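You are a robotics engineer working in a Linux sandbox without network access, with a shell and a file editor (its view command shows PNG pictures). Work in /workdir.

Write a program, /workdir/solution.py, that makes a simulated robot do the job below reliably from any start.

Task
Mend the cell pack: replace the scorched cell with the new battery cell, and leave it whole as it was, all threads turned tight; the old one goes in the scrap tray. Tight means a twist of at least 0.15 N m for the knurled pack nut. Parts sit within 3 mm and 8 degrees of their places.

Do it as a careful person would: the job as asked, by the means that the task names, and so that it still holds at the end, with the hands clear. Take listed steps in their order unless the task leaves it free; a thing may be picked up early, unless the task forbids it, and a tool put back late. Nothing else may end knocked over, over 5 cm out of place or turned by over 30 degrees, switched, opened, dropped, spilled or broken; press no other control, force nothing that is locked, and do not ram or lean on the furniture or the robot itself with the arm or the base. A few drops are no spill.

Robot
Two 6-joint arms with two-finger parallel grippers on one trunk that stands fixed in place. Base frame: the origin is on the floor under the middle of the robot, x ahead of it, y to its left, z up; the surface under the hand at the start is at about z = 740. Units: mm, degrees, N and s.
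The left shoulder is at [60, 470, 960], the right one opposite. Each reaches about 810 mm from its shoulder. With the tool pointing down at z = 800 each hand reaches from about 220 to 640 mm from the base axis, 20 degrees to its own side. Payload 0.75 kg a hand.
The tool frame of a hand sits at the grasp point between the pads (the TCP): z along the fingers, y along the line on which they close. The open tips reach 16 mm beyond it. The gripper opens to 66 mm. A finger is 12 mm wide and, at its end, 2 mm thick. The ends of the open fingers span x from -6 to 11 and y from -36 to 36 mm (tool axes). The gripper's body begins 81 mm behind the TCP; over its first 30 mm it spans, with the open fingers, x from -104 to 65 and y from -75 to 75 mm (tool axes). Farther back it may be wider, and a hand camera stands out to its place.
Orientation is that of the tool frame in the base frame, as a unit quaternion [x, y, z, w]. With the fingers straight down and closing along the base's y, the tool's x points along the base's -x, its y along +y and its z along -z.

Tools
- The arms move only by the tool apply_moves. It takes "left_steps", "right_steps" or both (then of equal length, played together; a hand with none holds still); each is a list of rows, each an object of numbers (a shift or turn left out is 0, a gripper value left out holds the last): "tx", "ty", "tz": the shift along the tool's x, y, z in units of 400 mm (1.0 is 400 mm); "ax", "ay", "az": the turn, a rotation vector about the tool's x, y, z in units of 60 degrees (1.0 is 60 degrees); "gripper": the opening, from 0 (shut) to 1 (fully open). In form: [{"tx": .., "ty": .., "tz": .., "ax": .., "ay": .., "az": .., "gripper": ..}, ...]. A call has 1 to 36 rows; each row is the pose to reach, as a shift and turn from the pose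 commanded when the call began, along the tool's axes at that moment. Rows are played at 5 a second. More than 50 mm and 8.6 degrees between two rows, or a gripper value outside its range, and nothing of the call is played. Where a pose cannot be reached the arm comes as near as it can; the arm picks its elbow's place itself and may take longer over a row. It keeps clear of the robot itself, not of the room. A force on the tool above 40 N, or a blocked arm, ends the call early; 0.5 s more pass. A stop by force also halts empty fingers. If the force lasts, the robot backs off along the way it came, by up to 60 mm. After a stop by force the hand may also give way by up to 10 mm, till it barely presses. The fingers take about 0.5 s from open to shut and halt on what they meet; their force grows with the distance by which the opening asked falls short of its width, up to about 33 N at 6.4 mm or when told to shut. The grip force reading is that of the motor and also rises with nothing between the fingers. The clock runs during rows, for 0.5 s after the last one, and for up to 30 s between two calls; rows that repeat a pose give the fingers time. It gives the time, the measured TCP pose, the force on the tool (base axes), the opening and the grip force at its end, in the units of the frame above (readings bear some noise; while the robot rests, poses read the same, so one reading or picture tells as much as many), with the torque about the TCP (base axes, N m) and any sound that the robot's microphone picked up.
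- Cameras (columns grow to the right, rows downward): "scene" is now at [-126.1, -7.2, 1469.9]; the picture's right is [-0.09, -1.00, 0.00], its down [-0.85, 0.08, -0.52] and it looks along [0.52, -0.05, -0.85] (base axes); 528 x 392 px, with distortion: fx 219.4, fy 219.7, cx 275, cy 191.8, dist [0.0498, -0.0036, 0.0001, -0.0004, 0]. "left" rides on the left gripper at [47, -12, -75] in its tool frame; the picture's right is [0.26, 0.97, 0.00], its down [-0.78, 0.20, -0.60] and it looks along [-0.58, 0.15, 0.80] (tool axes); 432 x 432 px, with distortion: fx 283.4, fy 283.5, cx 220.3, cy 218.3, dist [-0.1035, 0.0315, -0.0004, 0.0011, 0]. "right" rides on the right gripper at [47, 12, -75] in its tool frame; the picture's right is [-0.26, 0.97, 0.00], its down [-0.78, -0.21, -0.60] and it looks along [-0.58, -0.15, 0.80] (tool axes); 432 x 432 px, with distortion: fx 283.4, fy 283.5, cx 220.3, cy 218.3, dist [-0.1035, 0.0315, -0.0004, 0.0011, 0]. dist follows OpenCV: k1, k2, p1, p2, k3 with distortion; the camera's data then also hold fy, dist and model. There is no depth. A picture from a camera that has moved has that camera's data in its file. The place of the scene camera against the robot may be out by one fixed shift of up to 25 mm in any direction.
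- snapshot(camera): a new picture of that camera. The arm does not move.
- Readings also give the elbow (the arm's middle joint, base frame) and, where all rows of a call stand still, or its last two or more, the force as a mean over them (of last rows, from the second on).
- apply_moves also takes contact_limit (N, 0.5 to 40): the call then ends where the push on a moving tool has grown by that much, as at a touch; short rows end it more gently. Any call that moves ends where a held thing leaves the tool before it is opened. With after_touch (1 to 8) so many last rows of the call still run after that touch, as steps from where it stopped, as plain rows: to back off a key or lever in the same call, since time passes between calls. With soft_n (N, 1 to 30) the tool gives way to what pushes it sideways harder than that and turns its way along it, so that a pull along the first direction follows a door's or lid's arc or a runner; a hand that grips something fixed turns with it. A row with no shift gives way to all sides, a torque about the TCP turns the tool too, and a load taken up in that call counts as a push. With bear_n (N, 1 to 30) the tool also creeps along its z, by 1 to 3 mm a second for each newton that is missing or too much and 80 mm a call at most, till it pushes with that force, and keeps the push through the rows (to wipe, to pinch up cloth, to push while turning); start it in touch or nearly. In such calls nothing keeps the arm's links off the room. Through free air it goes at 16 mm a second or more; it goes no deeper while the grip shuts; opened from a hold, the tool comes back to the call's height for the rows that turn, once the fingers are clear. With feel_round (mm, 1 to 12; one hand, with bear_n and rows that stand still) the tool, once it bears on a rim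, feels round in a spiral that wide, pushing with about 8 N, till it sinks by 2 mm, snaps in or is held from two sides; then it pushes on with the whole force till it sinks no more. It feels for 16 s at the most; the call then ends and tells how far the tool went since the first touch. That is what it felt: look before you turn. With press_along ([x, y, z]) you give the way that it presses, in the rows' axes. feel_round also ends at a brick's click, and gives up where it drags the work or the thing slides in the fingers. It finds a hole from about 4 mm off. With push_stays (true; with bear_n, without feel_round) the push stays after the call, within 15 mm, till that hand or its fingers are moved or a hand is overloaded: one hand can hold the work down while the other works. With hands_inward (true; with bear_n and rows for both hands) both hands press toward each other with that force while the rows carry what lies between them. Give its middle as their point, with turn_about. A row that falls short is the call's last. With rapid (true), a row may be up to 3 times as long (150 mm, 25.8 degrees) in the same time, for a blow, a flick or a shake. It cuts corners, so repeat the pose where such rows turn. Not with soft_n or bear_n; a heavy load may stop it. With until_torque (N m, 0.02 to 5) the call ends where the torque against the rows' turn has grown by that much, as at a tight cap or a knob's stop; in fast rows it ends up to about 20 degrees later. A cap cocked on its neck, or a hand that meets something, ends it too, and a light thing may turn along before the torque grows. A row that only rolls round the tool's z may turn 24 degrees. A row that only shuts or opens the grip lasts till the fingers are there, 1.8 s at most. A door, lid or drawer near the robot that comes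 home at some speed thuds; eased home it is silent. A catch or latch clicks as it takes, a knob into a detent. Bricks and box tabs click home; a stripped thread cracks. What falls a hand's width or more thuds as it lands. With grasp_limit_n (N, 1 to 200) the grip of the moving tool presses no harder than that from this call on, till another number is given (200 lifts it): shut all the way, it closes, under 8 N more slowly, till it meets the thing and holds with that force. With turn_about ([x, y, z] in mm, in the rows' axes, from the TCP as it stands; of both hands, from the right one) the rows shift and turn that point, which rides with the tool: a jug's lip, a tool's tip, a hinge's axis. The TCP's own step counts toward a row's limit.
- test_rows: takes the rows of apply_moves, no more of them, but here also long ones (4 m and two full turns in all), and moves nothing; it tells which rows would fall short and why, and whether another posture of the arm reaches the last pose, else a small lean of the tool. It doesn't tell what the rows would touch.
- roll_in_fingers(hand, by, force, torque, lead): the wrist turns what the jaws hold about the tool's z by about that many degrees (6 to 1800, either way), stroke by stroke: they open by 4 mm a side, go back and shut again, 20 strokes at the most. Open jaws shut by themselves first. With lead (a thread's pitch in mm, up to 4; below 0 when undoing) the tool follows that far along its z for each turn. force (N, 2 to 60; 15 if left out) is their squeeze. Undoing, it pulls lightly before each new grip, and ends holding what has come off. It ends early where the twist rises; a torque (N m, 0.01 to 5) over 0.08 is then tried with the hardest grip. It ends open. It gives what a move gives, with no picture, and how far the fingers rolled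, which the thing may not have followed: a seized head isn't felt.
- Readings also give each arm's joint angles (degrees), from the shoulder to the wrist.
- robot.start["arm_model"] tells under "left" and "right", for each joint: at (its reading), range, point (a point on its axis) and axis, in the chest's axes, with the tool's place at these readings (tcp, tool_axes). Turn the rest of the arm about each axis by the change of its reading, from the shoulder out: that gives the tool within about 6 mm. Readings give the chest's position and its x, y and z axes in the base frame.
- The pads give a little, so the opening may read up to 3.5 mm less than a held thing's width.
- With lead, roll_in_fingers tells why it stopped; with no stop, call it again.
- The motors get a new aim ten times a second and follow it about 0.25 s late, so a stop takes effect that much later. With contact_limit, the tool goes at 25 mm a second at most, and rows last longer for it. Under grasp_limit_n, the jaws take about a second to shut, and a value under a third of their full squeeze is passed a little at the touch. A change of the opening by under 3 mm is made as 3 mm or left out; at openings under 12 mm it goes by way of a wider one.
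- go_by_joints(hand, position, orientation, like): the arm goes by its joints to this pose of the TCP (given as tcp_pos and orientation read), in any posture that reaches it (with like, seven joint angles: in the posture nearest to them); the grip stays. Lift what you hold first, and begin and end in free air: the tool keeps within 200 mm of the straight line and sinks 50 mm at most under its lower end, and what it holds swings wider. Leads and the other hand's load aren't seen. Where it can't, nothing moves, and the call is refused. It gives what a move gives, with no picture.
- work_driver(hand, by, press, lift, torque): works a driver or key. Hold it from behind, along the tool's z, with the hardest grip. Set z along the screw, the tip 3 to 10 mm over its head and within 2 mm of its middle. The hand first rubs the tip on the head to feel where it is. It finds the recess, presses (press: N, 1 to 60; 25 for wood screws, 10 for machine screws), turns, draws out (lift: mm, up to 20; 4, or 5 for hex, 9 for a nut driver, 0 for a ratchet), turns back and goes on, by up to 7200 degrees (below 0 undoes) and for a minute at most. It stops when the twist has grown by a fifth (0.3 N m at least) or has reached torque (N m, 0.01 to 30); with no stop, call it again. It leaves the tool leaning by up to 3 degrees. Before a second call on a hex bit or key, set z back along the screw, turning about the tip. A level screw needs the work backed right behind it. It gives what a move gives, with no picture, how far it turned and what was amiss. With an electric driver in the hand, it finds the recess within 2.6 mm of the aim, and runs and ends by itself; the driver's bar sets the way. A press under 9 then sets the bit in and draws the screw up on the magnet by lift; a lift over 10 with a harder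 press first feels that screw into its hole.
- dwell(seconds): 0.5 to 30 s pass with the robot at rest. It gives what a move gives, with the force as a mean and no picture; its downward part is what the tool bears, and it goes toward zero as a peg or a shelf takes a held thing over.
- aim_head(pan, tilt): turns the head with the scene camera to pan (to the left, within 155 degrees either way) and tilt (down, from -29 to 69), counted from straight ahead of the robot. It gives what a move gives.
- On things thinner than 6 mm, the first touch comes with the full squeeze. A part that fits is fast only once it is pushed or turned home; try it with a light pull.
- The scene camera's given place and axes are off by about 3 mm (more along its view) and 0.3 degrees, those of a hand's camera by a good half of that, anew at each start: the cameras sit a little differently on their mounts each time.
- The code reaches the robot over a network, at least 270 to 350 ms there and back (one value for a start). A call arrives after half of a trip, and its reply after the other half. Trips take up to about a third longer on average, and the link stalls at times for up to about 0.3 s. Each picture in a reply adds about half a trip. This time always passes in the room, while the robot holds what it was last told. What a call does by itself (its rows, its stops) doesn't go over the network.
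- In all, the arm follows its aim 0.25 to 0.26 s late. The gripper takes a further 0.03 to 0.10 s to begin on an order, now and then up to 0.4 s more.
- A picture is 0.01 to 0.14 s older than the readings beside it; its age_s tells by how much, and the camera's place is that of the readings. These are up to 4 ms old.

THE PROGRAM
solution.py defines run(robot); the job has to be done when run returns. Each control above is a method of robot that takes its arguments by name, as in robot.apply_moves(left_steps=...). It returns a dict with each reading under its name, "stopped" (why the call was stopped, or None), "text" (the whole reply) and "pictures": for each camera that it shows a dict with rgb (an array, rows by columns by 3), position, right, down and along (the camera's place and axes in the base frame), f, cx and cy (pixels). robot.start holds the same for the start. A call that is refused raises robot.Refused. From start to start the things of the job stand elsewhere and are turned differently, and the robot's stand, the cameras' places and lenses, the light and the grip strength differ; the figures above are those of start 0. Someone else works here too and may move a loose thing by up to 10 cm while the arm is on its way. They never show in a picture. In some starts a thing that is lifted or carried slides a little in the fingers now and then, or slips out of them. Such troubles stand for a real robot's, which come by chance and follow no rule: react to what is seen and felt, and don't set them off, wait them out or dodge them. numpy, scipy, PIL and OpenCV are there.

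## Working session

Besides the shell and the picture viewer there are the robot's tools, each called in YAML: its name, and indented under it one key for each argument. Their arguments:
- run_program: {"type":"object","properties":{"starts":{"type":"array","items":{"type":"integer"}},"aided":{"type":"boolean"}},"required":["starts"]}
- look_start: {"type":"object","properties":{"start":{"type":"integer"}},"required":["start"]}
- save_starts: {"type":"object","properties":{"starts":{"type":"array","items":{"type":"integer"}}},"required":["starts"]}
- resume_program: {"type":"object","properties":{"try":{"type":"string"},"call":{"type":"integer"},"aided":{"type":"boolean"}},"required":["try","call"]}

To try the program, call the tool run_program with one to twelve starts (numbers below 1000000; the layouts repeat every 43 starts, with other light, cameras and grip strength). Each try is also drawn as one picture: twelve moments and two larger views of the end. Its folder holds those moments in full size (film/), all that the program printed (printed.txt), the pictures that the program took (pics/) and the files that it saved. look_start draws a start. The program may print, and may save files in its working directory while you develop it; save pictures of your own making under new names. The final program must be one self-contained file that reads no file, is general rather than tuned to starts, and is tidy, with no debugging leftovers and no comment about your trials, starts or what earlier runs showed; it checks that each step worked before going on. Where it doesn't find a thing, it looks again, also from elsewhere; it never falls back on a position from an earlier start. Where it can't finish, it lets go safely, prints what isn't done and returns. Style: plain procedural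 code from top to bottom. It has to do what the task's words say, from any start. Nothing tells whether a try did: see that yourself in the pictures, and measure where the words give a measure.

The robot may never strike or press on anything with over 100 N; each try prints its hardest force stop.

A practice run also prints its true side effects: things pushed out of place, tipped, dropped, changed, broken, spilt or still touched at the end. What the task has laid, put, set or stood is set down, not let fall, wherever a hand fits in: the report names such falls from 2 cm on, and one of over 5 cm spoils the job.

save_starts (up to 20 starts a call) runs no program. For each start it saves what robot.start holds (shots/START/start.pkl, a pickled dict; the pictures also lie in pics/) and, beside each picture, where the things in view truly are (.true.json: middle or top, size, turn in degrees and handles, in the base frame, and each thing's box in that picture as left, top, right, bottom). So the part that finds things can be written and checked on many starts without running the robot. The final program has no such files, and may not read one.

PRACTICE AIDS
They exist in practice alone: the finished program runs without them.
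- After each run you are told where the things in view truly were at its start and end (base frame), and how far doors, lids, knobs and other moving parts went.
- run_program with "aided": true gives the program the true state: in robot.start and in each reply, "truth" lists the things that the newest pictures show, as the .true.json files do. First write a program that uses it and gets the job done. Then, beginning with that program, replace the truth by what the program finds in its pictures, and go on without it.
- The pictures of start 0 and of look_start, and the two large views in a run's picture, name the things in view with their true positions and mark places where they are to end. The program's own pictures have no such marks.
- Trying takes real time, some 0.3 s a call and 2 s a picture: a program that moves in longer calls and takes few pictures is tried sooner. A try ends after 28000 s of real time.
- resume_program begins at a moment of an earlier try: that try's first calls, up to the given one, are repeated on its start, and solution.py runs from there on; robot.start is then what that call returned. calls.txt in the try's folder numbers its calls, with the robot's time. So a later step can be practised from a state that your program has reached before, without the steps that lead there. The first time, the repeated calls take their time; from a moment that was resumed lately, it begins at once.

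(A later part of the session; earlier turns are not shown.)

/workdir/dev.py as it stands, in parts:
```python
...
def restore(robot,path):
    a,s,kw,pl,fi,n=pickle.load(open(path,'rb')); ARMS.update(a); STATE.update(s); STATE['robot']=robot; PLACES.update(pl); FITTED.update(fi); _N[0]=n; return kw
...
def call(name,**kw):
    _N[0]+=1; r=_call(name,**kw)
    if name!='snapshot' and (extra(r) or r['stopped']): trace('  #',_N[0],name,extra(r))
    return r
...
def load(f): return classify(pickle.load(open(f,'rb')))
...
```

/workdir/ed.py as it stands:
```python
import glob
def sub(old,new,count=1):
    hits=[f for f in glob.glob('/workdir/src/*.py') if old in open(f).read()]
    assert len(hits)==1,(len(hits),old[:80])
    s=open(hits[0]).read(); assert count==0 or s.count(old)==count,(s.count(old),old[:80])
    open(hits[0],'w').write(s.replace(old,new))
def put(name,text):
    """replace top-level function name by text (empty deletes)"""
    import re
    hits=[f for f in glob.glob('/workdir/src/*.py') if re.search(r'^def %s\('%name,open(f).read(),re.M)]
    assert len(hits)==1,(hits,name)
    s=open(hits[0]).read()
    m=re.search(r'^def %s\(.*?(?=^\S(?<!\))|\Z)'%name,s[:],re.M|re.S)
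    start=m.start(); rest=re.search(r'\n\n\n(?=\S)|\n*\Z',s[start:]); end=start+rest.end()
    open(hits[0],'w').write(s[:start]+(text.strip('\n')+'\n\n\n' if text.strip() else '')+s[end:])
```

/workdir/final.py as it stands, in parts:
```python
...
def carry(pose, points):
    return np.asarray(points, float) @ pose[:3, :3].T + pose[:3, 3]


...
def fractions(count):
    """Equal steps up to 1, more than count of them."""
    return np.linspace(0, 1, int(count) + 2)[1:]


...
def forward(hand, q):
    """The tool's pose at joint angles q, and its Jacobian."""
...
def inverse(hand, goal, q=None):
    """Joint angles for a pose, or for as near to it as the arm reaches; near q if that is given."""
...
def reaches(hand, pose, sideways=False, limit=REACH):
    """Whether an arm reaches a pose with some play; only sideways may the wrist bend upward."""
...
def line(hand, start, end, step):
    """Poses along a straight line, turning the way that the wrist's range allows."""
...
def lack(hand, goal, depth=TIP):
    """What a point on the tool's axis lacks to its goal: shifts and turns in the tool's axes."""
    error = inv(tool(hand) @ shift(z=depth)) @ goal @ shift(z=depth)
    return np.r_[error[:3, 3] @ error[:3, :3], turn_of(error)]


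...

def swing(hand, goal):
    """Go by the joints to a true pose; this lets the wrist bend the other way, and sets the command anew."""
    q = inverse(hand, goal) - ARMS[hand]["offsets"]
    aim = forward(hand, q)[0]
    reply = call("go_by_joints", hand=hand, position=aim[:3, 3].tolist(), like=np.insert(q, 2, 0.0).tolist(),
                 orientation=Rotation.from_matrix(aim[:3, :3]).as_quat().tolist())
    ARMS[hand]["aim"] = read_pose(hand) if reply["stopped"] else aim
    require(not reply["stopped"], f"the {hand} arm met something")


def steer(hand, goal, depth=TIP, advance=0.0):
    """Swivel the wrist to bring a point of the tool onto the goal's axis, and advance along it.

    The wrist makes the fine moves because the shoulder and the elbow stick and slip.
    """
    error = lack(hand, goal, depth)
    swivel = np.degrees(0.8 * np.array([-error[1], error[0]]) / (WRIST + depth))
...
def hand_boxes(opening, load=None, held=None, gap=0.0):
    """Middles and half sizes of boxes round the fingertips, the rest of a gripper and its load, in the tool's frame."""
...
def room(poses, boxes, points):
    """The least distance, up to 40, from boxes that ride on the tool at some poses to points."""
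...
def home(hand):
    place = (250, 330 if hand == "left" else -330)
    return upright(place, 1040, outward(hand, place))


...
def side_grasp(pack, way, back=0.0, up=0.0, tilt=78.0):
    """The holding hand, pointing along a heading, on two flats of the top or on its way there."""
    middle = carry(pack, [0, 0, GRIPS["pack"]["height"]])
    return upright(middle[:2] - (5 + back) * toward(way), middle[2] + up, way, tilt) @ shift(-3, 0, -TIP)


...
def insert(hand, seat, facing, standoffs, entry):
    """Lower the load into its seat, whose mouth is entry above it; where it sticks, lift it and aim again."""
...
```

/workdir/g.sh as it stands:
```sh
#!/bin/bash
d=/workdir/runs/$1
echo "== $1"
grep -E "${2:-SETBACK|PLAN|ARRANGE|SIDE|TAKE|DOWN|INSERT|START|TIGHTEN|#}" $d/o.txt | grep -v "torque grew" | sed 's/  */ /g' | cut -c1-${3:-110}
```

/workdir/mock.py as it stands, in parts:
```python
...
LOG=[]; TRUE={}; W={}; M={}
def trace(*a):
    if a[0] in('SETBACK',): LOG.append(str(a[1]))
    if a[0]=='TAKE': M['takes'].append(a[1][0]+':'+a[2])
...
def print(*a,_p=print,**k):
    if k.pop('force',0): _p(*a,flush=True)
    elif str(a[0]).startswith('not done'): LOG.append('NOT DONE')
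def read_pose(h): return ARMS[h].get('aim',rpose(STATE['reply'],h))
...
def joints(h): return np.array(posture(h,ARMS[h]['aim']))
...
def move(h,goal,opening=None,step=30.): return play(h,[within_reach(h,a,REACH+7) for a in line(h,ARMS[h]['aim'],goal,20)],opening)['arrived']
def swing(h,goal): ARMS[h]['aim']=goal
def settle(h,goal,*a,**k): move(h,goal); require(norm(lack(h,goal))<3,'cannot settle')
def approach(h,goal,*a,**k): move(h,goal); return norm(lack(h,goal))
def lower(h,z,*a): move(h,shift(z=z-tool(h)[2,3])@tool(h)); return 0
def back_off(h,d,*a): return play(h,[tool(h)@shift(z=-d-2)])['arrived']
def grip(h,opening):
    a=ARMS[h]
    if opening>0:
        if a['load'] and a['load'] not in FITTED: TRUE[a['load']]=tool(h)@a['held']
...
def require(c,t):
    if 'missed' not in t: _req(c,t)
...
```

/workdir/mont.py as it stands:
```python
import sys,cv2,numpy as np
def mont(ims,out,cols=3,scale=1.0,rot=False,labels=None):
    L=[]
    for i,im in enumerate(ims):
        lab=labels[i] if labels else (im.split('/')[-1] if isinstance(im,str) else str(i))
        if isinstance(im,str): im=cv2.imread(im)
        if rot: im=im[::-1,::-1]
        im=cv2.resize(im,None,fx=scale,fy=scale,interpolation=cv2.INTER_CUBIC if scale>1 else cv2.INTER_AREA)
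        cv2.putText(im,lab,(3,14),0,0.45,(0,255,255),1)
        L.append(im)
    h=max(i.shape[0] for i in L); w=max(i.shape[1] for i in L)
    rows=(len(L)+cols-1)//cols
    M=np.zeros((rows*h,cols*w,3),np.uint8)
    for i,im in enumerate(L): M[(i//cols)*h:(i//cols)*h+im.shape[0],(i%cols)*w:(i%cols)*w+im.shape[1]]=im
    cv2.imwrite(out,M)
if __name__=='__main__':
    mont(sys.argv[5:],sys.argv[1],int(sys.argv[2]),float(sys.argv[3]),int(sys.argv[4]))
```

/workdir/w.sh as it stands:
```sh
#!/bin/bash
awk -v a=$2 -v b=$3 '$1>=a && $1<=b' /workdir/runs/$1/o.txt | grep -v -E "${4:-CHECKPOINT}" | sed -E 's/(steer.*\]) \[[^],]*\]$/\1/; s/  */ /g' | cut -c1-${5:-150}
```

resume_program:
  try: "049_start64"
  call: 637

```text
start 64: the program ran to its end; ended at 958 s after 2 calls; force stops 1, the hardest at 40 N; side effects: none; picture: runs/050_start64/film.png
truly, at the start (base frame, mm): cell pack base middle [324.0, -82.0, 787.0], turned -48.0 degrees; battery cell middle [321.0, -67.0, 780.0], turned -48.0 degrees; battery cell middle [407.0, -109.0, 772.0], turned -131.0 degrees; cell pack top middle [324.0, -82.0, 817.0], turned -48.0 degrees; knurled pack nut middle [324.0, -82.0, 834.0], turned -48.0 degrees; scrap top [293.0, -248.0, 744.0], turned -110.0 degrees; scrap tray middle [293.0, -248.0, 757.0], turned -110.0 degrees; leaflet middle [644.0, 13.0, 873.0], turned -74.0 degrees
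truly, at the end (base frame, mm): cell pack base middle [311.0, -79.0, 787.0], turned 26.0 degrees; battery cell middle [320.0, -66.0, 780.0], turned 30.0 degrees; battery cell middle [296.0, -78.0, 780.0], turned 23.0 degrees; battery cell middle [318.0, -93.0, 780.0], turned -8.0 degrees; cell pack top middle [329.0, 13.0, 768.0], turned 109.0 degrees; knurled pack nut middle [311.0, -79.0, 834.0], turned 143.0 degrees; scorched cell middle [295.0, -250.0, 776.0], turned -38.0 degrees; scrap top [293.0, -248.0, 744.0], turned -110.0 degrees; scrap tray middle [293.0, -248.0, 757.0], turned -110.0 degrees
left [ 41.8  42.6  93.7 -77.3 -64.9  46.4] [346.2 -22.2 889.6]
right [ 36.1 -22.3 117.1   0.6  84.9  -2.3] [ 253.8 -326.  1035.6]
[ 36.39 -23.14 116.84  -0.    86.35  -0.04]
0.0 [345.79 -22.32 889.81] 0
0.12 [413.56 -15.18 927.46] 78
0.25 [467.97  20.75 963.63] 144
0.38 [498.36  77.41 992.  ] 188
0.5 [ 498.92  143.18 1009.5 ] 202
0.62 [ 469.1   206.57 1017.43] 185
0.75 [ 412.78  259.55 1020.81] 141
0.88 [ 336.92  299.64 1026.41] 76
1.0 [ 250.  330. 1040.] 0
it found no way there; nothing moved
ok
```

```bash
cd /workdir && python3 - <<'EOF'
from ed import *
put('swing','''
def swing(hand, goal):
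    """Go by the joints to a true pose; this lets the wrist bend the other way, and sets the command anew.

    A wide swing goes in stages, each of which keeps near its straight line.
    """
    start, end = joints(hand), inverse(hand, goal) - ARMS[hand]["offsets"]
    for t in fractions(abs(end - start).max() / 100):
        q = start + (end - start) * t
        aim = forward(hand, q)[0]
        reply = call("go_by_joints", hand=hand, position=aim[:3, 3].tolist(), like=np.insert(q, 2, 0.0).tolist(),
                     orientation=Rotation.from_matrix(aim[:3, :3]).as_quat().tolist())
        ARMS[hand]["aim"] = read_pose(hand) if reply["stopped"] else aim
        trace("SWING", hand, joints(hand) - q, q[4])
        require(not reply["stopped"], f"the {hand} arm met something")
''')
s=open('mock.py').read()
s=s.replace("def swing(h,goal): ARMS[h]['aim']=goal","""def swing(h,goal):
    q0,q1=inverse(h,ARMS[h]['aim']),inverse(h,goal)
    for t in np.linspace(.08,.92,12):
        p=forward(h,q0+(q1-q0)*t)[0]
        for n in TRUE:
            r=room([p],hand_boxes(66),carry(TRUE[n],OUTLINES[n]))
            if r<25: LOG.append('swing %s %d'%(n,r//5*5))
    ARMS[h]['aim']=goal""")
open('mock.py','w').write(s)
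EOF
python3 mock.py "range(0,160)" | tail -22 | cut -c1-220
cat > solution.py <<'EOF'
import sys; sys.path.insert(0,'/workdir'); exec(open('/workdir/dev.py').read())
def run(robot):
    restore(robot,'/workdir/runs/047_start43/s1.pkl'); STATE['reply']=robot.start
    P=PLACES['pack']
    for h,way in (('right',112.87),('right',120),('right',100),('right',85),('right',70),('left',-110),('left',-95),('left',-70),('left',-125)):
        g=side_grasp(P,way,50,70)
        if not reaches(h,g,True): print(h,way,'no reach'); continue
        try:
            swing(h,g); print(h,way,'ok',joints(h),lack(h,g)); swing(h,home(h)); print('   home',lack(h,home(h)))
        except Exception as e: print(h,way,e,inverse(h,g))
EOF
```

```text
8 [381, 106] l:pack l:top l:new l:old l:new l:top l:nut l:old (-4, 'deck', 3, 'left', ['set_down', 'travel', 'move']) []
18 [287, 95] l:top r:new l:old l:new l:top l:nut l:old (-2, 'tray', 6, 'right', ['persist', 'put_on_nut', 'hold_pack']) []
33 [359, 23] l:top r:old l:new l:top l:nut r:nut r:old  ['swing leaflet 20']
45 [319, 265] l:pack l:top l:old l:new l:top l:nut l:old (-2, 'tray', 6, 'right', ['persist', 'put_on_nut', 'hold_pack']) []
48 [409, 109] l:top l:old l:new l:top l:nut l:old (-3, 'tray', 1, 'right', ['persist', 'take_off_nut', 'hold_pack']) []
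99 [416, 27] l:top l:old l:new l:top l:nut r:old (-3, 'tray', 1, 'right', ['persist', 'take_off_nut', 'hold_pack']) []
125 [323, 242] l:pack l:top l:old l:new l:top l:nut (-3, 'tray', 1, 'right', ['persist', 'take_off_nut', 'hold_pack']) []
failed 0 of 160 takes 6.1375
```

resume_program:
  try: "047_start43"
  call: 34

```text
start 43: the program ran to its end; ended at 131 s after 32 calls; force stops 0; side effects: none; picture: runs/051_start43/film.png
truly, at the start (base frame, mm): cell pack base middle [262.0, 131.0, 787.0], turned -125.0 degrees; battery cell middle [261.0, 116.0, 780.0], turned -125.0 degrees; battery cell middle [450.0, 29.0, 772.0], turned 130.0 degrees; cell pack top middle [262.0, 131.0, 817.0], turned -125.0 degrees; knurled pack nut middle [262.0, 131.0, 834.0], turned -125.0 degrees; scorched cell middle [249.0, 140.0, 780.0], turned -125.0 degrees; scrap top [360.0, -128.0, 744.0], turned 106.0 degrees; scrap tray middle [360.0, -128.0, 757.0], turned 106.0 degrees; leaflet middle [640.0, -23.0, 873.0], turned -101.0 degrees
truly, at the end (base frame, mm): cell pack base middle [262.0, 131.0, 787.0], turned -125.0 degrees; battery cell middle [261.0, 116.0, 780.0], turned -125.0 degrees; battery cell middle [450.0, 29.0, 772.0], turned 130.0 degrees; cell pack top middle [262.0, 131.0, 817.0], turned -125.0 degrees; knurled pack nut middle [262.0, 131.0, 834.0], turned -125.0 degrees; scorched cell middle [249.0, 140.0, 780.0], turned -125.0 degrees; scrap top [360.0, -128.0, 744.0], turned 106.0 degrees; scrap tray middle [360.0, -128.0, 757.0], turned 106.0 degrees
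right 112.87 ok [ 50.3  44.6  88.7 -84.9 -63.5  48.4] [-8.9  -1.36 -0.7  -0.15 -0.73 -0.84]
   home [ 2.58 -1.74 -3.52 -0.19 -0.52  0.2 ]
right 120 ok [  48.9   49.3   78.7   86.6   68.4 -124.9] [-9.09 -3.91 -1.26  0.53 -0.8  -1.28]
   home [ 2.68 -2.92 -3.56  0.17 -0.5   0.46]
right 100 ok [ 54.5  38.  102.7 -65.8 -54.2  35.7] [-9.29 -0.53  0.16 -0.3  -0.95 -0.51]
   home [ 2.67 -1.74 -3.73 -0.26 -0.66  0.31]
right 85 ok [ 62.4  33.3 113.  -36.6 -47.3  18.5] [-9.72 -0.07  0.78 -0.08 -1.31 -0.45]
   home [ 3.08 -1.85 -3.73 -0.23 -0.41  0.09]
right 70 ok [ 72.7  31.5 116.4  -1.7 -44.5  -1.3] [-9.84  0.94  1.37 -0.17 -1.65 -0.04]
   home [ 2.19 -2.52 -3.3  -0.01 -0.33  0.31]
left -110 ok [  17.6   25.9  127.7   78.1   83.7 -156.3] [-1.39  1.61 -0.71 -0.65 -0.22  0.01]
   home [-2.72 -0.08 -8.45 -0.3  -1.53 -0.15]
left -95 ok [ 18.9  19.9 142.4 -84.7 -71.2  14.7] [-1.05 -0.35 -0.97 -0.25 -0.49 -0.21]
   home [-2.74 -0.86 -7.37 -0.02 -1.39  0.09]
left -70 no reach
left -125 ok [  19.6   32.7  112.6   66.1   92.  -149.1] [-3.89  4.37 -1.84 -0.54 -0.54  1.06]
   home [ 0.19  0.08 -4.05 -0.24 -0.96 -0.18]
```

```bash
cd /workdir && grep -E "SWING|#" runs/051_start43/o.txt | sed 's/  */ /g' | cut -c1-110 | head -14; echo "import sys; sys.path.insert(0,'/workdir'); exec(open('/workdir/dev.py').read())" > solution.py; df -h /workdir | tail -1
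```

```text
61.9 SWING right [-0.01 0.18 1.05 -0.22 0.13 0.32] 10.57
64.3 SWING right [-0.11 0.35 0.91 -0.04 0.37 -0.26] -63.87
66.8 SWING right [ 0.04 1.84 -0.03 0.55 -0.28 -0.85] 10.98
69.3 SWING right [ 0.19 0.79 0.04 -0.21 -0.35 0.1 ] 85.45
71.2 SWING right [-0.21 0.26 0.87 -0.64 0.16 0.19] 76.74
73.0 SWING right [-0.11 0.32 0.85 -0.68 0.02 0.27] 68.38
74.9 SWING right [ 0.04 1.59 0.07 0.1 -0.23 -0.4 ] 76.93
76.8 SWING right [ 0.19 0.79 0.14 0.09 -0.45 -0.3 ] 85.45
79.2 SWING right [-0.12 0.2 0.95 -0.63 0.37 0.62] 15.23
81.5 SWING right [-0.14 0.31 0.89 0.24 0.34 -0.46] -54.54
83.9 SWING right [ 0.14 1.74 -0.03 -0.6 0.17 0.5 ] 15.63
86.3 SWING right [ 0.19 0.99 -0.06 -0.21 -0.25 -0. ] 85.45
88.6 SWING right [-0.28 0.27 0.85 0.29 0.38 -0.22] 18.82
90.9 SWING right [-0.17 0.35 0.8 -0.03 0.27 -0.04] -47.57
/dev/vda        252G   11G   71G  14% /
```

run_program:
  starts: [69,70,73,75,76,77,78,79,80,81,82,107]

```text
start 69: the program ran to its end; ended at 950 s after 640 calls; force stops 0; side effects: none; picture: runs/052_start69/film.png
truly, at the start (base frame, mm): cell pack base middle [334.0, 55.0, 787.0], turned -107.0 degrees; battery cell middle [462.0, 167.0, 772.0], turned -128.0 degrees; cell pack top middle [334.0, 55.0, 817.0], turned -107.0 degrees; knurled pack nut middle [334.0, 55.0, 834.0], turned -107.0 degrees; scrap top [530.0, -98.0, 744.0], turned -23.0 degrees; scrap tray middle [530.0, -98.0, 757.0], turned -23.0 degrees; leaflet middle [692.0, 280.0, 873.0], turned -43.0 degrees
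truly, at the end (base frame, mm): cell pack base middle [335.0, 61.0, 787.0], turned -106.0 degrees; battery cell middle [346.0, 72.0, 780.0], turned -107.0 degrees; battery cell middle [320.0, 65.0, 780.0], turned -116.0 degrees; cell pack top middle [335.0, 61.0, 817.0], turned -105.0 degrees; knurled pack nut middle [335.0, 61.0, 834.0], turned 53.0 degrees; scorched cell middle [529.0, -91.0, 776.0], turned 164.0 degrees; scrap top [531.0, -98.0, 744.0], turned -23.0 degrees
the nut bears a twist of 0.33 N m
the pack is mended

start 70: the program ran to its end; ended at 1072 s after 716 calls; force stops 0; side effects: none; picture: runs/052_start70/film.png
truly, at the start (base frame, mm): cell pack base middle [424.0, -43.0, 787.0], turned -62.0 degrees; battery cell middle [437.0, -52.0, 780.0], turned -62.0 degrees; battery cell middle [425.0, -28.0, 780.0], turned -62.0 degrees; battery cell middle [372.0, 182.0, 772.0], turned -175.0 degrees; cell pack top middle [424.0, -43.0, 817.0], turned -62.0 degrees; knurled pack nut middle [424.0, -43.0, 834.0], turned -62.0 degrees; scorched cell middle [411.0, -51.0, 780.0], turned -62.0 degrees; scrap top [525.0, -260.0, 744.0], turned -87.0 degrees; scrap tray middle [525.0, -260.0, 757.0], turned -87.0 degrees; leaflet middle [757.0, -13.0, 873.0], turned -74.0 degrees
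truly, at the end (base frame, mm): cell pack base middle [429.0, -49.0, 787.0], turned -63.0 degrees; battery cell middle [430.0, -33.0, 780.0], turned -60.0 degrees; battery cell middle [415.0, -56.0, 780.0], turned 168.0 degrees; cell pack top middle [429.0, -49.0, 817.0], turned -62.0 degrees; knurled pack nut middle [429.0, -49.0, 834.0], turned 118.0 degrees; scorched cell middle [523.0, -250.0, 776.0], turned -57.0 degrees; scrap top [525.0, -260.0, 744.0], turned -87.0 degrees; scrap tray middle [525.0, -260.0, 757.0], turned -87.0 degrees
the nut is not where it was
the nut bears a twist of 0.27 N m
the pack is mended

start 73: the program ran to its end; ended at 1093 s after 705 calls; force stops 0; side effects: none; picture: runs/052_start73/film.png
truly, at the start (base frame, mm): cell pack base middle [410.0, 112.0, 787.0], turned -65.0 degrees; battery cell middle [411.0, 128.0, 780.0], turned -65.0 degrees; battery cell middle [363.0, 36.0, 772.0], turned 150.0 degrees; cell pack top middle [410.0, 112.0, 817.0], turned -65.0 degrees; knurled pack nut middle [410.0, 112.0, 834.0], turned -65.0 degrees; scorched cell middle [396.0, 106.0, 780.0], turned -65.0 degrees; scrap top [355.0, -261.0, 744.0], turned -89.0 degrees; scrap tray middle [355.0, -261.0, 757.0], turned -89.0 degrees
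truly, at the end (base frame, mm): cell pack base middle [412.0, 118.0, 787.0], turned -65.0 degrees; battery cell middle [413.0, 133.0, 780.0], turned -67.0 degrees; battery cell middle [398.0, 111.0, 780.0], turned 151.0 degrees; cell pack top middle [412.0, 118.0, 817.0], turned -64.0 degrees; knurled pack nut middle [412.0, 118.0, 834.0], turned 79.0 degrees; scorched cell middle [352.0, -256.0, 776.0], turned -78.0 degrees; scrap top [355.0, -261.0, 744.0], turned -89.0 degrees; scrap tray middle [355.0, -261.0, 757.0], turned -89.0 degrees
the nut bears a twist of 0.28 N m
the pack is mended

start 75: the program ran to its end; ended at 864 s after 602 calls; force stops 0; side effects: none; picture: runs/052_start75/film.png
truly, at the start (base frame, mm): cell pack base middle [354.0, -13.0, 787.0], turned -90.0 degrees; battery cell middle [363.0, -235.0, 772.0], turned 74.0 degrees; cell pack top middle [354.0, -13.0, 817.0], turned -90.0 degrees; knurled pack nut middle [354.0, -13.0, 834.0], turned -90.0 degrees; scorched cell middle [338.0, -13.0, 780.0], turned -90.0 degrees; scrap top [495.0, -317.0, 744.0], turned -65.0 degrees; scrap tray middle [495.0, -317.0, 757.0], turned -65.0 degrees; leaflet middle [708.0, 28.0, 873.0], turned -87.0 degrees
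truly, at the end (base frame, mm): cell pack base middle [360.0, -20.0, 787.0], turned -89.0 degrees; battery cell middle [368.0, -33.0, 780.0], turned -92.0 degrees; battery cell middle [367.0, -6.0, 780.0], turned -89.0 degrees; battery cell middle [344.0, -20.0, 780.0], turned 45.0 degrees; cell pack top middle [360.0, -19.0, 817.0], turned -87.0 degrees; knurled pack nut middle [360.0, -19.0, 834.0], turned 94.0 degrees; scorched cell middle [491.0, -310.0, 776.0], turned -76.0 degrees; scrap top [495.0, -317.0, 744.0], turned -65.0 degrees; scrap tray middle [495.0, -317.0, 757.0], turned -65.0 degrees
the nut bears a twist of 0.30 N m
the pack is mended

start 76: the program ran to its end; ended at 1058 s after 710 calls; force stops 0; side effects: none; picture: runs/052_start76/film.png
truly, at the start (base frame, mm): cell pack base middle [359.0, 23.0, 787.0], turned -80.0 degrees; battery cell middle [369.0, 11.0, 780.0], turned -80.0 degrees; battery cell middle [365.0, 37.0, 780.0], turned -80.0 degrees; battery cell middle [415.0, 95.0, 772.0], turned -129.0 degrees; cell pack top middle [359.0, 23.0, 817.0], turned -80.0 degrees; knurled pack nut middle [359.0, 23.0, 834.0], turned -80.0 degrees; scorched cell middle [344.0, 20.0, 780.0], turned -80.0 degrees; scrap top [512.0, -34.0, 744.0], turned -31.0 degrees; scrap tray middle [512.0, -34.0, 757.0], turned -31.0 degrees; leaflet middle [500.0, 260.0, 873.0], turned -44.0 degrees
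truly, at the end (base frame, mm): cell pack base middle [362.0, 28.0, 787.0], turned -79.0 degrees; battery cell middle [372.0, 17.0, 780.0], turned -79.0 degrees; battery cell middle [347.0, 25.0, 780.0], turned -151.0 degrees; cell pack top middle [362.0, 29.0, 817.0], turned -77.0 degrees; knurled pack nut middle [362.0, 29.0, 834.0], turned 108.0 degrees; scorched cell middle [481.0, -14.0, 776.0], turned -102.0 degrees; scrap top [513.0, -34.0, 744.0], turned -31.0 degrees; leaflet middle [500.0, 260.0, 873.0], turned -44.0 degrees
the nut bears a twist of 0.29 N m
the pack is mended

start 77: the program ran to its end; ended at 1167 s after 834 calls; force stops 0; side effects: none; picture: runs/052_start77/film.png
truly, at the start (base frame, mm): cell pack base middle [383.0, 14.0, 787.0], turned -98.0 degrees; battery cell middle [388.0, -1.0, 780.0], turned -98.0 degrees; battery cell middle [392.0, 26.0, 780.0], turned -98.0 degrees; battery cell middle [451.0, -29.0, 772.0], turned 21.0 degrees; cell pack top middle [382.0, 14.0, 817.0], turned -98.0 degrees; knurled pack nut middle [383.0, 14.0, 834.0], turned -98.0 degrees; scorched cell middle [367.0, 16.0, 780.0], turned -98.0 degrees; scrap top [428.0, -191.0, 744.0], turned 155.0 degrees; scrap tray middle [428.0, -191.0, 757.0], turned 155.0 degrees
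truly, at the end (base frame, mm): cell pack base middle [392.0, -4.0, 787.0], turned -92.0 degrees; battery cell middle [400.0, 10.0, 780.0], turned -93.0 degrees; battery cell middle [377.0, -3.0, 780.0], turned -15.0 degrees; cell pack top middle [392.0, -4.0, 817.0], turned -91.0 degrees; knurled pack nut middle [392.0, -4.0, 834.0], turned 20.0 degrees; scorched cell middle [427.0, -186.0, 776.0], turned -91.0 degrees; scrap top [428.0, -191.0, 744.0], turned 155.0 degrees; scrap tray middle [428.0, -191.0, 757.0], turned 155.0 degrees
the new cell has pivoted in the fingers
the nut bears a twist of 0.30 N m
the pack is mended

start 78: the program ran to its end; ended at 974 s after 638 calls; force stops 0; side effects: none; picture: runs/052_start78/film.png
truly, at the start (base frame, mm): cell pack base middle [337.0, 99.0, 787.0], turned -112.0 degrees; battery cell middle [339.0, 83.0, 780.0], turned -112.0 degrees; battery cell middle [349.0, 195.0, 772.0], turned 17.0 degrees; cell pack top middle [337.0, 99.0, 817.0], turned -112.0 degrees; knurled pack nut middle [337.0, 99.0, 834.0], turned -112.0 degrees; scorched cell middle [322.0, 104.0, 780.0], turned -112.0 degrees; scrap top [502.0, -117.0, 744.0], turned -43.0 degrees; leaflet middle [503.0, 332.0, 873.0], turned -48.0 degrees; scrap tray middle [502.0, -117.0, 757.0], turned -43.0 degrees
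truly, at the end (base frame, mm): cell pack base middle [339.0, 103.0, 787.0], turned -109.0 degrees; battery cell middle [343.0, 88.0, 780.0], turned -109.0 degrees; battery cell middle [351.0, 114.0, 780.0], turned -111.0 degrees; battery cell middle [325.0, 108.0, 780.0], turned 85.0 degrees; cell pack top middle [340.0, 103.0, 817.0], turned -107.0 degrees; knurled pack nut middle [339.0, 104.0, 834.0], turned 44.0 degrees; scorched cell middle [492.0, -119.0, 776.0], turned -111.0 degrees; scrap top [502.0, -117.0, 744.0], turned -43.0 degrees; leaflet middle [503.0, 332.0, 873.0], turned -48.0 degrees; scrap tray middle [502.0, -117.0, 757.0], turned -43.0 degrees
the nut bears a twist of 0.33 N m
the pack is mended

start 79: the program ran to its end; ended at 1098 s after 744 calls; force stops 0; side effects: none; picture: runs/052_start79/film.png
truly, at the start (base frame, mm): cell pack base middle [445.0, 82.0, 787.0], turned -111.0 degrees; battery cell middle [448.0, 67.0, 780.0], turned -111.0 degrees; battery cell middle [367.0, 12.0, 772.0], turned 90.0 degrees; cell pack top middle [445.0, 82.0, 817.0], turned -111.0 degrees; knurled pack nut middle [445.0, 82.0, 834.0], turned -111.0 degrees; scorched cell middle [431.0, 88.0, 780.0], turned -111.0 degrees; scrap top [498.0, -215.0, 744.0], turned -105.0 degrees; scrap tray middle [498.0, -215.0, 757.0], turned -105.0 degrees
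truly, at the end (base frame, mm): cell pack base middle [454.0, 72.0, 787.0], turned -118.0 degrees; battery cell middle [455.0, 57.0, 780.0], turned -119.0 degrees; battery cell middle [467.0, 81.0, 780.0], turned -118.0 degrees; battery cell middle [440.0, 79.0, 780.0], turned 108.0 degrees; cell pack top middle [454.0, 72.0, 817.0], turned -116.0 degrees; knurled pack nut middle [454.0, 72.0, 834.0], turned 45.0 degrees; scorched cell middle [494.0, -211.0, 776.0], turned -137.0 degrees; scrap top [498.0, -215.0, 744.0], turned -105.0 degrees; scrap tray middle [498.0, -215.0, 757.0], turned -105.0 degrees
the nut bears a twist of 0.34 N m
the pack is mended

start 80: the program ran to its end; ended at 955 s after 659 calls; force stops 0; side effects: none; picture: runs/052_start80/film.png
truly, at the start (base frame, mm): cell pack base middle [433.0, 81.0, 787.0], turned -78.0 degrees; battery cell middle [444.0, 70.0, 780.0], turned -78.0 degrees; battery cell middle [438.0, 96.0, 780.0], turned -78.0 degrees; battery cell middle [549.0, 151.0, 772.0], turned -145.0 degrees; cell pack top middle [433.0, 81.0, 817.0], turned -78.0 degrees; knurled pack nut middle [433.0, 81.0, 834.0], turned -78.0 degrees; scorched cell middle [418.0, 78.0, 780.0], turned -78.0 degrees; scrap top [455.0, -260.0, 744.0], turned -69.0 degrees; scrap tray middle [455.0, -260.0, 757.0], turned -69.0 degrees; leaflet middle [717.0, 90.0, 873.0], turned -101.0 degrees
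truly, at the end (base frame, mm): cell pack base middle [438.0, 84.0, 787.0], turned -76.0 degrees; battery cell middle [449.0, 73.0, 780.0], turned -78.0 degrees; battery cell middle [443.0, 99.0, 780.0], turned -77.0 degrees; battery cell middle [424.0, 80.0, 780.0], turned -132.0 degrees; cell pack top middle [439.0, 84.0, 817.0], turned -75.0 degrees; knurled pack nut middle [438.0, 84.0, 834.0], turned 80.0 degrees; scorched cell middle [449.0, -258.0, 776.0], turned -79.0 degrees; scrap top [455.0, -260.0, 744.0], turned -69.0 degrees; scrap tray middle [455.0, -260.0, 757.0], turned -69.0 degrees
the nut bears a twist of 0.27 N m
the pack is mended

start 81: the program ran to its end; ended at 1050 s after 697 calls; force stops 0; side effects: none; picture: runs/052_start81/film.png
truly, at the start (base frame, mm): cell pack base middle [397.0, 43.0, 787.0], turned -114.0 degrees; battery cell middle [398.0, 27.0, 780.0], turned -114.0 degrees; battery cell middle [468.0, 105.0, 772.0], turned 50.0 degrees; cell pack top middle [397.0, 43.0, 817.0], turned -114.0 degrees; knurled pack nut middle [397.0, 43.0, 834.0], turned -114.0 degrees; scorched cell middle [382.0, 49.0, 780.0], turned -114.0 degrees; scrap top [331.0, -164.0, 744.0], turned -101.0 degrees; scrap tray middle [331.0, -164.0, 757.0], turned -101.0 degrees; leaflet middle [656.0, 122.0, 873.0], turned -72.0 degrees
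truly, at the end (base frame, mm): cell pack base middle [400.0, 48.0, 787.0], turned -113.0 degrees; battery cell middle [402.0, 33.0, 780.0], turned -114.0 degrees; battery cell middle [386.0, 54.0, 780.0], turned -5.0 degrees; cell pack top middle [400.0, 48.0, 817.0], turned -112.0 degrees; knurled pack nut middle [400.0, 48.0, 834.0], turned 52.0 degrees; scorched cell middle [314.0, -115.0, 776.0], turned -114.0 degrees; scrap top [331.0, -164.0, 744.0], turned -101.0 degrees; scrap tray middle [331.0, -164.0, 757.0], turned -101.0 degrees
the fingers missed the pack's top
the nut bears a twist of 0.41 N m
the pack is mended

start 82: the program ran to its end; ended at 1069 s after 717 calls; force stops 0; side effects: none; picture: runs/052_start82/film.png
truly, at the start (base frame, mm): cell pack base middle [319.0, 71.0, 787.0], turned -84.0 degrees; battery cell middle [328.0, 59.0, 780.0], turned -84.0 degrees; battery cell middle [325.0, 86.0, 780.0], turned -84.0 degrees; battery cell middle [478.0, 57.0, 772.0], turned 72.0 degrees; cell pack top middle [319.0, 71.0, 817.0], turned -84.0 degrees; knurled pack nut middle [319.0, 71.0, 834.0], turned -84.0 degrees; scorched cell middle [303.0, 70.0, 780.0], turned -84.0 degrees; scrap top [404.0, -114.0, 744.0], turned -32.0 degrees; scrap tray middle [404.0, -114.0, 757.0], turned -32.0 degrees; leaflet middle [618.0, -128.0, 873.0], turned -88.0 degrees
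truly, at the end (base frame, mm): cell pack base middle [323.0, 78.0, 787.0], turned -95.0 degrees; battery cell middle [308.0, 79.0, 780.0], turned 160.0 degrees; cell pack top middle [323.0, 78.0, 817.0], turned -93.0 degrees; knurled pack nut middle [323.0, 78.0, 834.0], turned 146.0 degrees; scorched cell middle [382.0, -75.0, 776.0], turned -125.0 degrees; scrap top [404.0, -114.0, 744.0], turned -32.0 degrees; scrap tray middle [404.0, -114.0, 757.0], turned -32.0 degrees
the nut bears a twist of 0.40 N m
the pack is mended

start 107: the program ran to its end; ended at 972 s after 665 calls; force stops 0; side effects: none; picture: runs/052_start107/film.png
truly, at the start (base frame, mm): cell pack base middle [324.0, -82.0, 787.0], turned -48.0 degrees; battery cell middle [321.0, -67.0, 780.0], turned -48.0 degrees; battery cell middle [407.0, -109.0, 772.0], turned -131.0 degrees; cell pack top middle [324.0, -82.0, 817.0], turned -48.0 degrees; knurled pack nut middle [324.0, -82.0, 834.0], turned -48.0 degrees; scorched cell middle [313.0, -92.0, 780.0], turned -48.0 degrees; scrap top [293.0, -248.0, 744.0], turned -110.0 degrees; scrap tray middle [293.0, -248.0, 757.0], turned -110.0 degrees; leaflet middle [644.0, 13.0, 873.0], turned -74.0 degrees
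truly, at the end (base frame, mm): cell pack base middle [325.0, -90.0, 787.0], turned -49.0 degrees; battery cell middle [340.0, -94.0, 780.0], turned -50.0 degrees; battery cell middle [322.0, -74.0, 780.0], turned -50.0 degrees; battery cell middle [314.0, -100.0, 780.0], turned -76.0 degrees; cell pack top middle [325.0, -89.0, 817.0], turned -47.0 degrees; knurled pack nut middle [325.0, -89.0, 834.0], turned 117.0 degrees; scorched cell middle [293.0, -245.0, 776.0], turned -39.0 degrees; scrap top [293.0, -248.0, 744.0], turned -110.0 degrees; scrap tray middle [293.0, -248.0, 757.0], turned -110.0 degrees
the nut bears a twist of 0.32 N m
the pack is mended
```

```bash
cd /workdir; python3 - <<'EOF'
import json
for s in (0,5,19,38,39):
    for t in json.load(open(f'shots/{s}/pics/000_scene.true.json'))['things']:
        if 'scrap' in t['name']: print(s,{k:v for k,v in t.items() if k not in('box',)})
print([k for k in json.load(open(f'shots/0/pics/000_scene.true.json'))])
EOF
grep -h "#" runs/052_*/o.txt | sed -E 's/^[0-9.]+ +# [0-9]+ //; s/[0-9.]+/N/g' | sort | uniq -c | sort -rn | cut -c1-220 | head; ./g.sh 052_start77 "SETBACK|TAKE|DOWN|INSERT|load"
```

```text
0 {'name': 'scrap', 'top': [360.0, -128.0, 744.0], 'size': [134.0, 104.0], 'yaw': 106.0}
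0 {'name': 'scrap tray', 'centre': [360.0, -128.0, 757.0], 'size': [140.0, 110.0, 35.0], 'yaw': 106.0, 'tilt': 0, 'foot_top_z': [740.0, 775.0]}
5 {'name': 'scrap', 'top': [284.0, 92.0, 744.0], 'size': [134.0, 104.0], 'yaw': -38.0}
5 {'name': 'scrap tray', 'centre': [284.0, 92.0, 757.0], 'size': [140.0, 110.0, 35.0], 'yaw': -38.0, 'tilt': 0, 'foot_top_z': [740.0, 775.0]}
19 {'name': 'scrap', 'top': [431.0, -119.0, 744.0], 'size': [134.0, 104.0], 'yaw': 63.0}
19 {'name': 'scrap tray', 'centre': [431.0, -119.0, 757.0], 'size': [140.0, 110.0, 35.0], 'yaw': 63.0, 'tilt': 0, 'foot_top_z': [740.0, 775.0]}
38 {'name': 'scrap', 'top': [331.0, -164.0, 744.0], 'size': [134.0, 104.0], 'yaw': -101.0}
38 {'name': 'scrap tray', 'centre': [331.0, -164.0, 757.0], 'size': [140.0, 110.0, 35.0], 'yaw': -101.0, 'tilt': 0, 'foot_top_z': [740.0, 775.0]}
39 {'name': 'scrap', 'top': [404.0, -114.0, 744.0], 'size': [134.0, 104.0], 'yaw': -32.0}
39 {'name': 'scrap tray', 'centre': [404.0, -114.0, 757.0], 'size': [140.0, 110.0, 35.0], 'yaw': -32.0, 'tilt': 0, 'foot_top_z': [740.0, 775.0]}
['time_s', 'things']
      8 apply_moves ['stopped in row N (left hand): the torque grew by the amount asked; the commanded pose is now the measured one']
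      4 apply_moves ['stopped in row N (right hand): the torque grew by the amount asked; the commanded pose is now the measured one']
== 052_start77
76.5 TAKE right pack 54.5 [1.86 0.49 5.43]
82.6 load pack 0.91 182 [ 0.88 0.19 82.85] [ 1.03 -0.22]
92.8 DOWN right pack [ 3.67 2.12 0.03 0.36 -0.35 -0.05]
353.6 load nut 1.0 40 [-0.57 -0.31 18.55] [-0.06 0.26]
360.1 DOWN right nut [-0.25 -0.14 -0.28 -0.28 0.01 0.02]
413.7 TAKE right top 54.5 [4.12 0.12 5.9 ]
429.0 load top 0.87 243 [ 4.22 -0.09 16.48] [-1.73 0.57]
437.4 DOWN right top [ 1.31 -0.32 0.11 -0.8 0.53 -0.19]
474.5 TAKE right old 16.6 [1.17 1.15 6.98]
491.9 load old 0.93 74 [ 2.77 0.34 60.64] [0.66 0.02]
499.4 DOWN right old [ 4.63 4.84 1.82 0.82 -0.56 -0.19]
525.4 TAKE right new 16.6 [ 2.27 -0.26 8.17]
535.7 load new 0.78 107 [ 1.42 0.09 63.96] [ 0.09 -0.69]
535.7 load new 0.78 107 [ 1.42 0.09 63.96] [ 0.09 -0.69]
562.5 INSERT new (0, 0) 13.91 [ 2.21 -2.7 13.95 1.14 0.83 0.14]
574.4 load new 0.67 88 [ 2.84 -0.38 65.02] [-2.16 -0.51]
574.4 load new 0.67 88 [ 2.84 -0.38 65.02] [-2.16 -0.51]
590.9 INSERT new (0, 0) 13.39 [ 2.93 -2.4 13.33 0.76 0.33 0.01]
602.9 load new 0.6 79 [ 4.28 -0.57 64.62] [-3.72 -0.36]
602.9 load new 0.6 79 [ 4.28 -0.57 64.62] [-3.72 -0.36]
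624.1 INSERT new (1.8, 0) 15.82 [ 3.95 -2.27 15.63 0.6 0.15 0.14]
634.2 load new 0.64 86 [ 9.68 -0.34 64.28] [-9.26 -0.28]
634.2 load new 0.64 86 [ 9.68 -0.34 64.28] [-9.26 -0.28]
648.7 INSERT new (-1.8, 0) 14.83 [ 4.48 -3.09 14.3 0.51 -0.02 0.03]
660.6 load new 0.69 90 [11.48 -0.57 64.16] [-11.62 -0.19]
660.6 load new 0.69 90 [11.48 -0.57 64.16] [-11.62 -0.19]
660.6 SETBACK the new cell has pivoted in the fingers
675.7 load new 0.76 97 [11.55 -0.67 64.37] [-11.63 -0.1 ]
675.7 load new 0.76 97 [11.55 -0.67 64.37] [-11.63 -0.1 ]
683.4 DOWN right new [ 0.33 0.35 -2.52 -0.64 0.44 -0.11]
717.4 TAKE right new 16.6 [2.84 0.28 8.82]
725.2 load new 0.8 110 [ 1.17 -0.23 64.62] [ 1.01 -0.1 ]
725.2 load new 0.8 110 [ 1.17 -0.23 64.62] [ 1.01 -0.1 ]
743.5 INSERT new (0, 0) -0.72 [ 0.5 -0.39 -0.7 0.05 -0.55 -0.11]
781.4 TAKE right top 54.2 [ 3.22 -0.18 7.96]
790.5 load top 0.93 259 [ 3.51 -0.06 18.99] [ 0. -0.19]
792.3 load top 0.94 259 [ 3.5 -0.07 18.98] [-0.01 -0.14]
814.7 INSERT top (0, 0) 0.49 [ 2.33 -1.08 0.5 1.14 1.46 0.06]
862.9 TAKE right nut 24.0 [1.42 0.29 8.29]
871.0 load nut 0.84 31 [ 0.64 -0.25 19.25] [-0.08 -0.15]
```

```bash
cd /workdir && ./w.sh 052_start77 535 592 "CHECKPOINT" 120; echo ....; ./w.sh 052_start77 725 760 "CHECKPOINT" 120 | grep -v white
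```

```text
535.7 load new 0.78 107 [ 1.42 0.09 63.96] [ 0.09 -0.69]
535.7 load new 0.78 107 [ 1.42 0.09 63.96] [ 0.09 -0.69]
535.7 pic 368
535.7 fit pack 0.74 64 [390.16 -6. 740.22] 0.01 True False
538.7 pic 371
538.7 fit pack 0.91 75 [390.15 -5.06 740.25] 0.0 True False
540.5 shove right [-0.54 2.76 -9.05 -0.34 -0.43 -0.15] [4.2, 6.5, 0.0]
541.7 shove right [-2.92 4.57 -9.41 -1.24 -0.25 0.18] [3.4, 6.1, -2.2]
542.9 shove right [-1.66 2.54 -6.19 -0.76 0.06 0.06] [0.8, 3.2, -4.8]
544.1 steer right [ 0.52 -1.69 1.15 -0.05 0.36 0.15] [0.2, 0.6, -5.0]
545.3 steer right [ 0.43 -2.72 4.66 0.3 0.45 0.04] [2.5, 4.1, -3.6]
546.5 steer right [ 0.47 -2.09 4.95 0.17 0.35 0.15] [5.3, 8.0, -0.7]
547.7 steer right [ 1.1 -2.2 4.15 0.3 0.45 0.15] [4.4, 5.8, -0.8]
548.9 steer right [ 0.93 -0.85 1.94 0.06 0.35 0.16] [0.8, 1.3, -0.5]
550.1 steer right [0.24 0.3 8.92 0.06 0.35 0.07] [4.4, 6.0, 0.8]
551.4 steer right [0.4 0.55 7.12 0.07 0.46 0.08] [4.1, 4.2, 1.4]
552.4 steer right [ 0.95 -0.2 5.53 0.31 0.56 0.09] [2.9, 3.1, 2.5]
553.4 steer right [ 0.85 -1.92 4.93 0.77 0.52 0.1 ] [1.5, 1.8, 2.2]
554.4 steer right [-0.23 -0.45 1.7 0.41 0.32 0.1 ] [2.4, 2.0, 1.6]
555.5 steer right [-0.54 0.61 -1.31 0.17 0.22 0.11] [-2.3, -2.2, 1.1]
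556.5 steer right [-0.83 0.95 -2.52 0.05 0.11 0.11] [-3.8, -5.2, 0.7]
557.5 steer right [-0.39 1. -2.61 0.06 0.23 0.11] [-3.8, -6.7, 0.1]
558.5 steer right [ 0.51 -0.42 -3.99 0.42 0.43 0.12] [2.7, 3.4, 1.0]
558.5 lower right 16.5 [2.7, 3.4, 1.0]
559.5 lower right 15.2 [2.5, 3.5, 1.3]
560.5 lower right 14.9 [0.1, 0.0, 5.8]
561.5 lower right 14.31 [-1.6, -3.1, 9.0]
562.5 lower right 13.91 [1.1, 0.9, 11.8]
562.5 INSERT new (0, 0) 13.91 [ 2.21 -2.7 13.95 1.14 0.83 0.14]
565.4 steer right [-1.28 2.68 -6.06 -0.82 -0.29 0.01] [-2.4, -4.2, -1.7]
566.5 steer right [-1.71 2.42 -4.07 -0.83 -0.4 -0. ] [-1.1, -0.9, -4.1]
567.8 steer right [-0.89 1.29 -0.79 -0.72 -0.41 -0.02] [-1.8, -2.1, -4.6]
569.0 steer right [ 0.55 -1.85 6.18 -0.13 -0.1 -0.04] [7.3, 11.6, -2.5]
570.2 steer right [-0.64 1.03 11.42 -0.72 -0.4 -0.06] [-0.8, -0.9, -4.8]
574.4 load new 0.67 88 [ 2.84 -0.38 65.02] [-2.16 -0.51]
574.4 load new 0.67 88 [ 2.84 -0.38 65.02] [-2.16 -0.51]
574.4 pic 402
574.4 fit pack 0.79 67 [389.93 -5.23 740.23] 0.01 True False
578.9 pic 406
578.9 fit pack 0.8 69 [389.78 -4.73 740.26] 0.0 True False
580.6 shove right [ 0.84 -0.72 -1.41 0.16 0.16 0.07] [-0.5, -1.4, 1.1]
581.8 steer right [ 0.47 0.88 6.39 -0.07 0.06 0.09] [0.9, 2.0, 2.2]
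582.8 steer right [ 0.26 0.94 3.1 -0.07 0.05 0.1 ] [-0.4, 0.2, 2.0]
583.9 steer right [-0.56 1.87 -0.89 -0.43 -0.15 0.12] [-2.8, -4.0, 1.5]
584.9 steer right [-1.05 0.01 -2.09 -0.09 -0.29 0. ] [-3.1, -6.5, 0.2]
585.9 steer right [-1.07 -0.09 -2.19 -0.09 -0.29 0. ] [-3.7, -4.3, 1.5]
586.9 steer right [ 0. -2.27 -3.31 0.38 -0.1 -0. ] [0.8, 0.8, 1.4]
586.9 lower right 17.18 [0.8, 0.8, 1.4]
587.9 lower right 16.79 [0.4, 1.3, 1.5]
588.9 lower right 14.69 [1.1, 2.2, 2.9]
589.9 lower right 14.29 [1.5, 2.1, 8.9]
590.9 lower right 13.39 [0.7, 0.8, 11.1]
590.9 INSERT new (0, 0) 13.39 [ 2.93 -2.4 13.33 0.76 0.33 0.01]
....
725.2 load new 0.8 110 [ 1.17 -0.23 64.62] [ 1.01 -0.1 ]
725.2 load new 0.8 110 [ 1.17 -0.23 64.62] [ 1.01 -0.1 ]
725.2 pic 527
725.2 fit pack 0.75 47 [388.16 -4.92 740.2 ] 0.0 True False
727.3 pic 529
727.3 fit pack 0.81 75 [387.69 -4.46 740.24] 0.0 True False
729.0 steer right [ 0.31 2.72 -3.25 -0.77 -0.62 -0.22] [-5.4, -7.7, -1.7]
730.0 steer right [-1.58 0.91 -2.71 -0.43 -0.97 -0.34] [-2.5, -4.3, -0.3]
731.0 steer right [-0.8 -0.08 -2.5 -0.2 -0.87 -0.33] [-3.6, -5.4, 0.0]
732.2 steer right [ 0.25 -2.1 10.01 0.15 -0.65 -0.33] [-1.0, -1.1, 0.4]
733.5 steer right [ 1.04 -2.51 7.03 0.39 -0.43 -0.31] [2.7, 3.7, 2.6]
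734.5 steer right [ 1.28 -1.04 4.64 0.04 -0.3 0.04] [-1.6, -1.8, 1.0]
735.5 steer right [ 0.25 0.25 0.12 -0.19 -0.53 -0.07] [-3.1, -5.0, 0.2]
735.5 lower right 20.6 [-3.1, -5.0, 0.2]
736.5 lower right 18.0 [-1.8, -3.0, 1.9]
737.5 lower right 15.7 [0.5, -1.5, 3.3]
738.5 lower right 12.0 [-1.4, -3.4, 1.0]
739.5 lower right 8.7 [1.6, 2.9, 2.6]
740.5 lower right 5.99 [1.9, 1.4, 2.5]
741.5 lower right 2.89 [1.1, 2.0, 1.4]
742.5 lower right -0.41 [2.2, 2.1, 3.0]
743.5 lower right -0.72 [2.6, 3.2, 8.4]
743.5 INSERT new (0, 0) -0.72 [ 0.5 -0.39 -0.7 0.05 -0.55 -0.11]
748.8 steer right [-1.09 0.72 2.99 -0.58 -0.21 0.08] [-4.5, -7.9, -0.1]
750.0 steer right [-1.1 0.72 3.69 -0.58 -0.2 0.08] [0.5, 1.3, -2.4]
751.2 steer right [-0.75 1.61 6.51 -0.93 -0.31 0.18] [-1.8, -2.8, -3.6]
752.4 steer right [ 0.39 0.44 11.84 -0.82 -0.19 0.16] [-1.7, -3.2, -2.7]
753.6 steer right [ 0.27 -0.83 15.84 -0.59 -0.08 0.15] [1.5, 3.0, -3.4]
754.8 steer right [ 0.02 -0.75 21.83 -0.47 -0.08 0.14] [4.4, 6.1, -2.9]
756.0 steer right [-0.94 1.13 26.83 -0.94 -0.18 0.23] [0.4, 0.3, -4.1]
```

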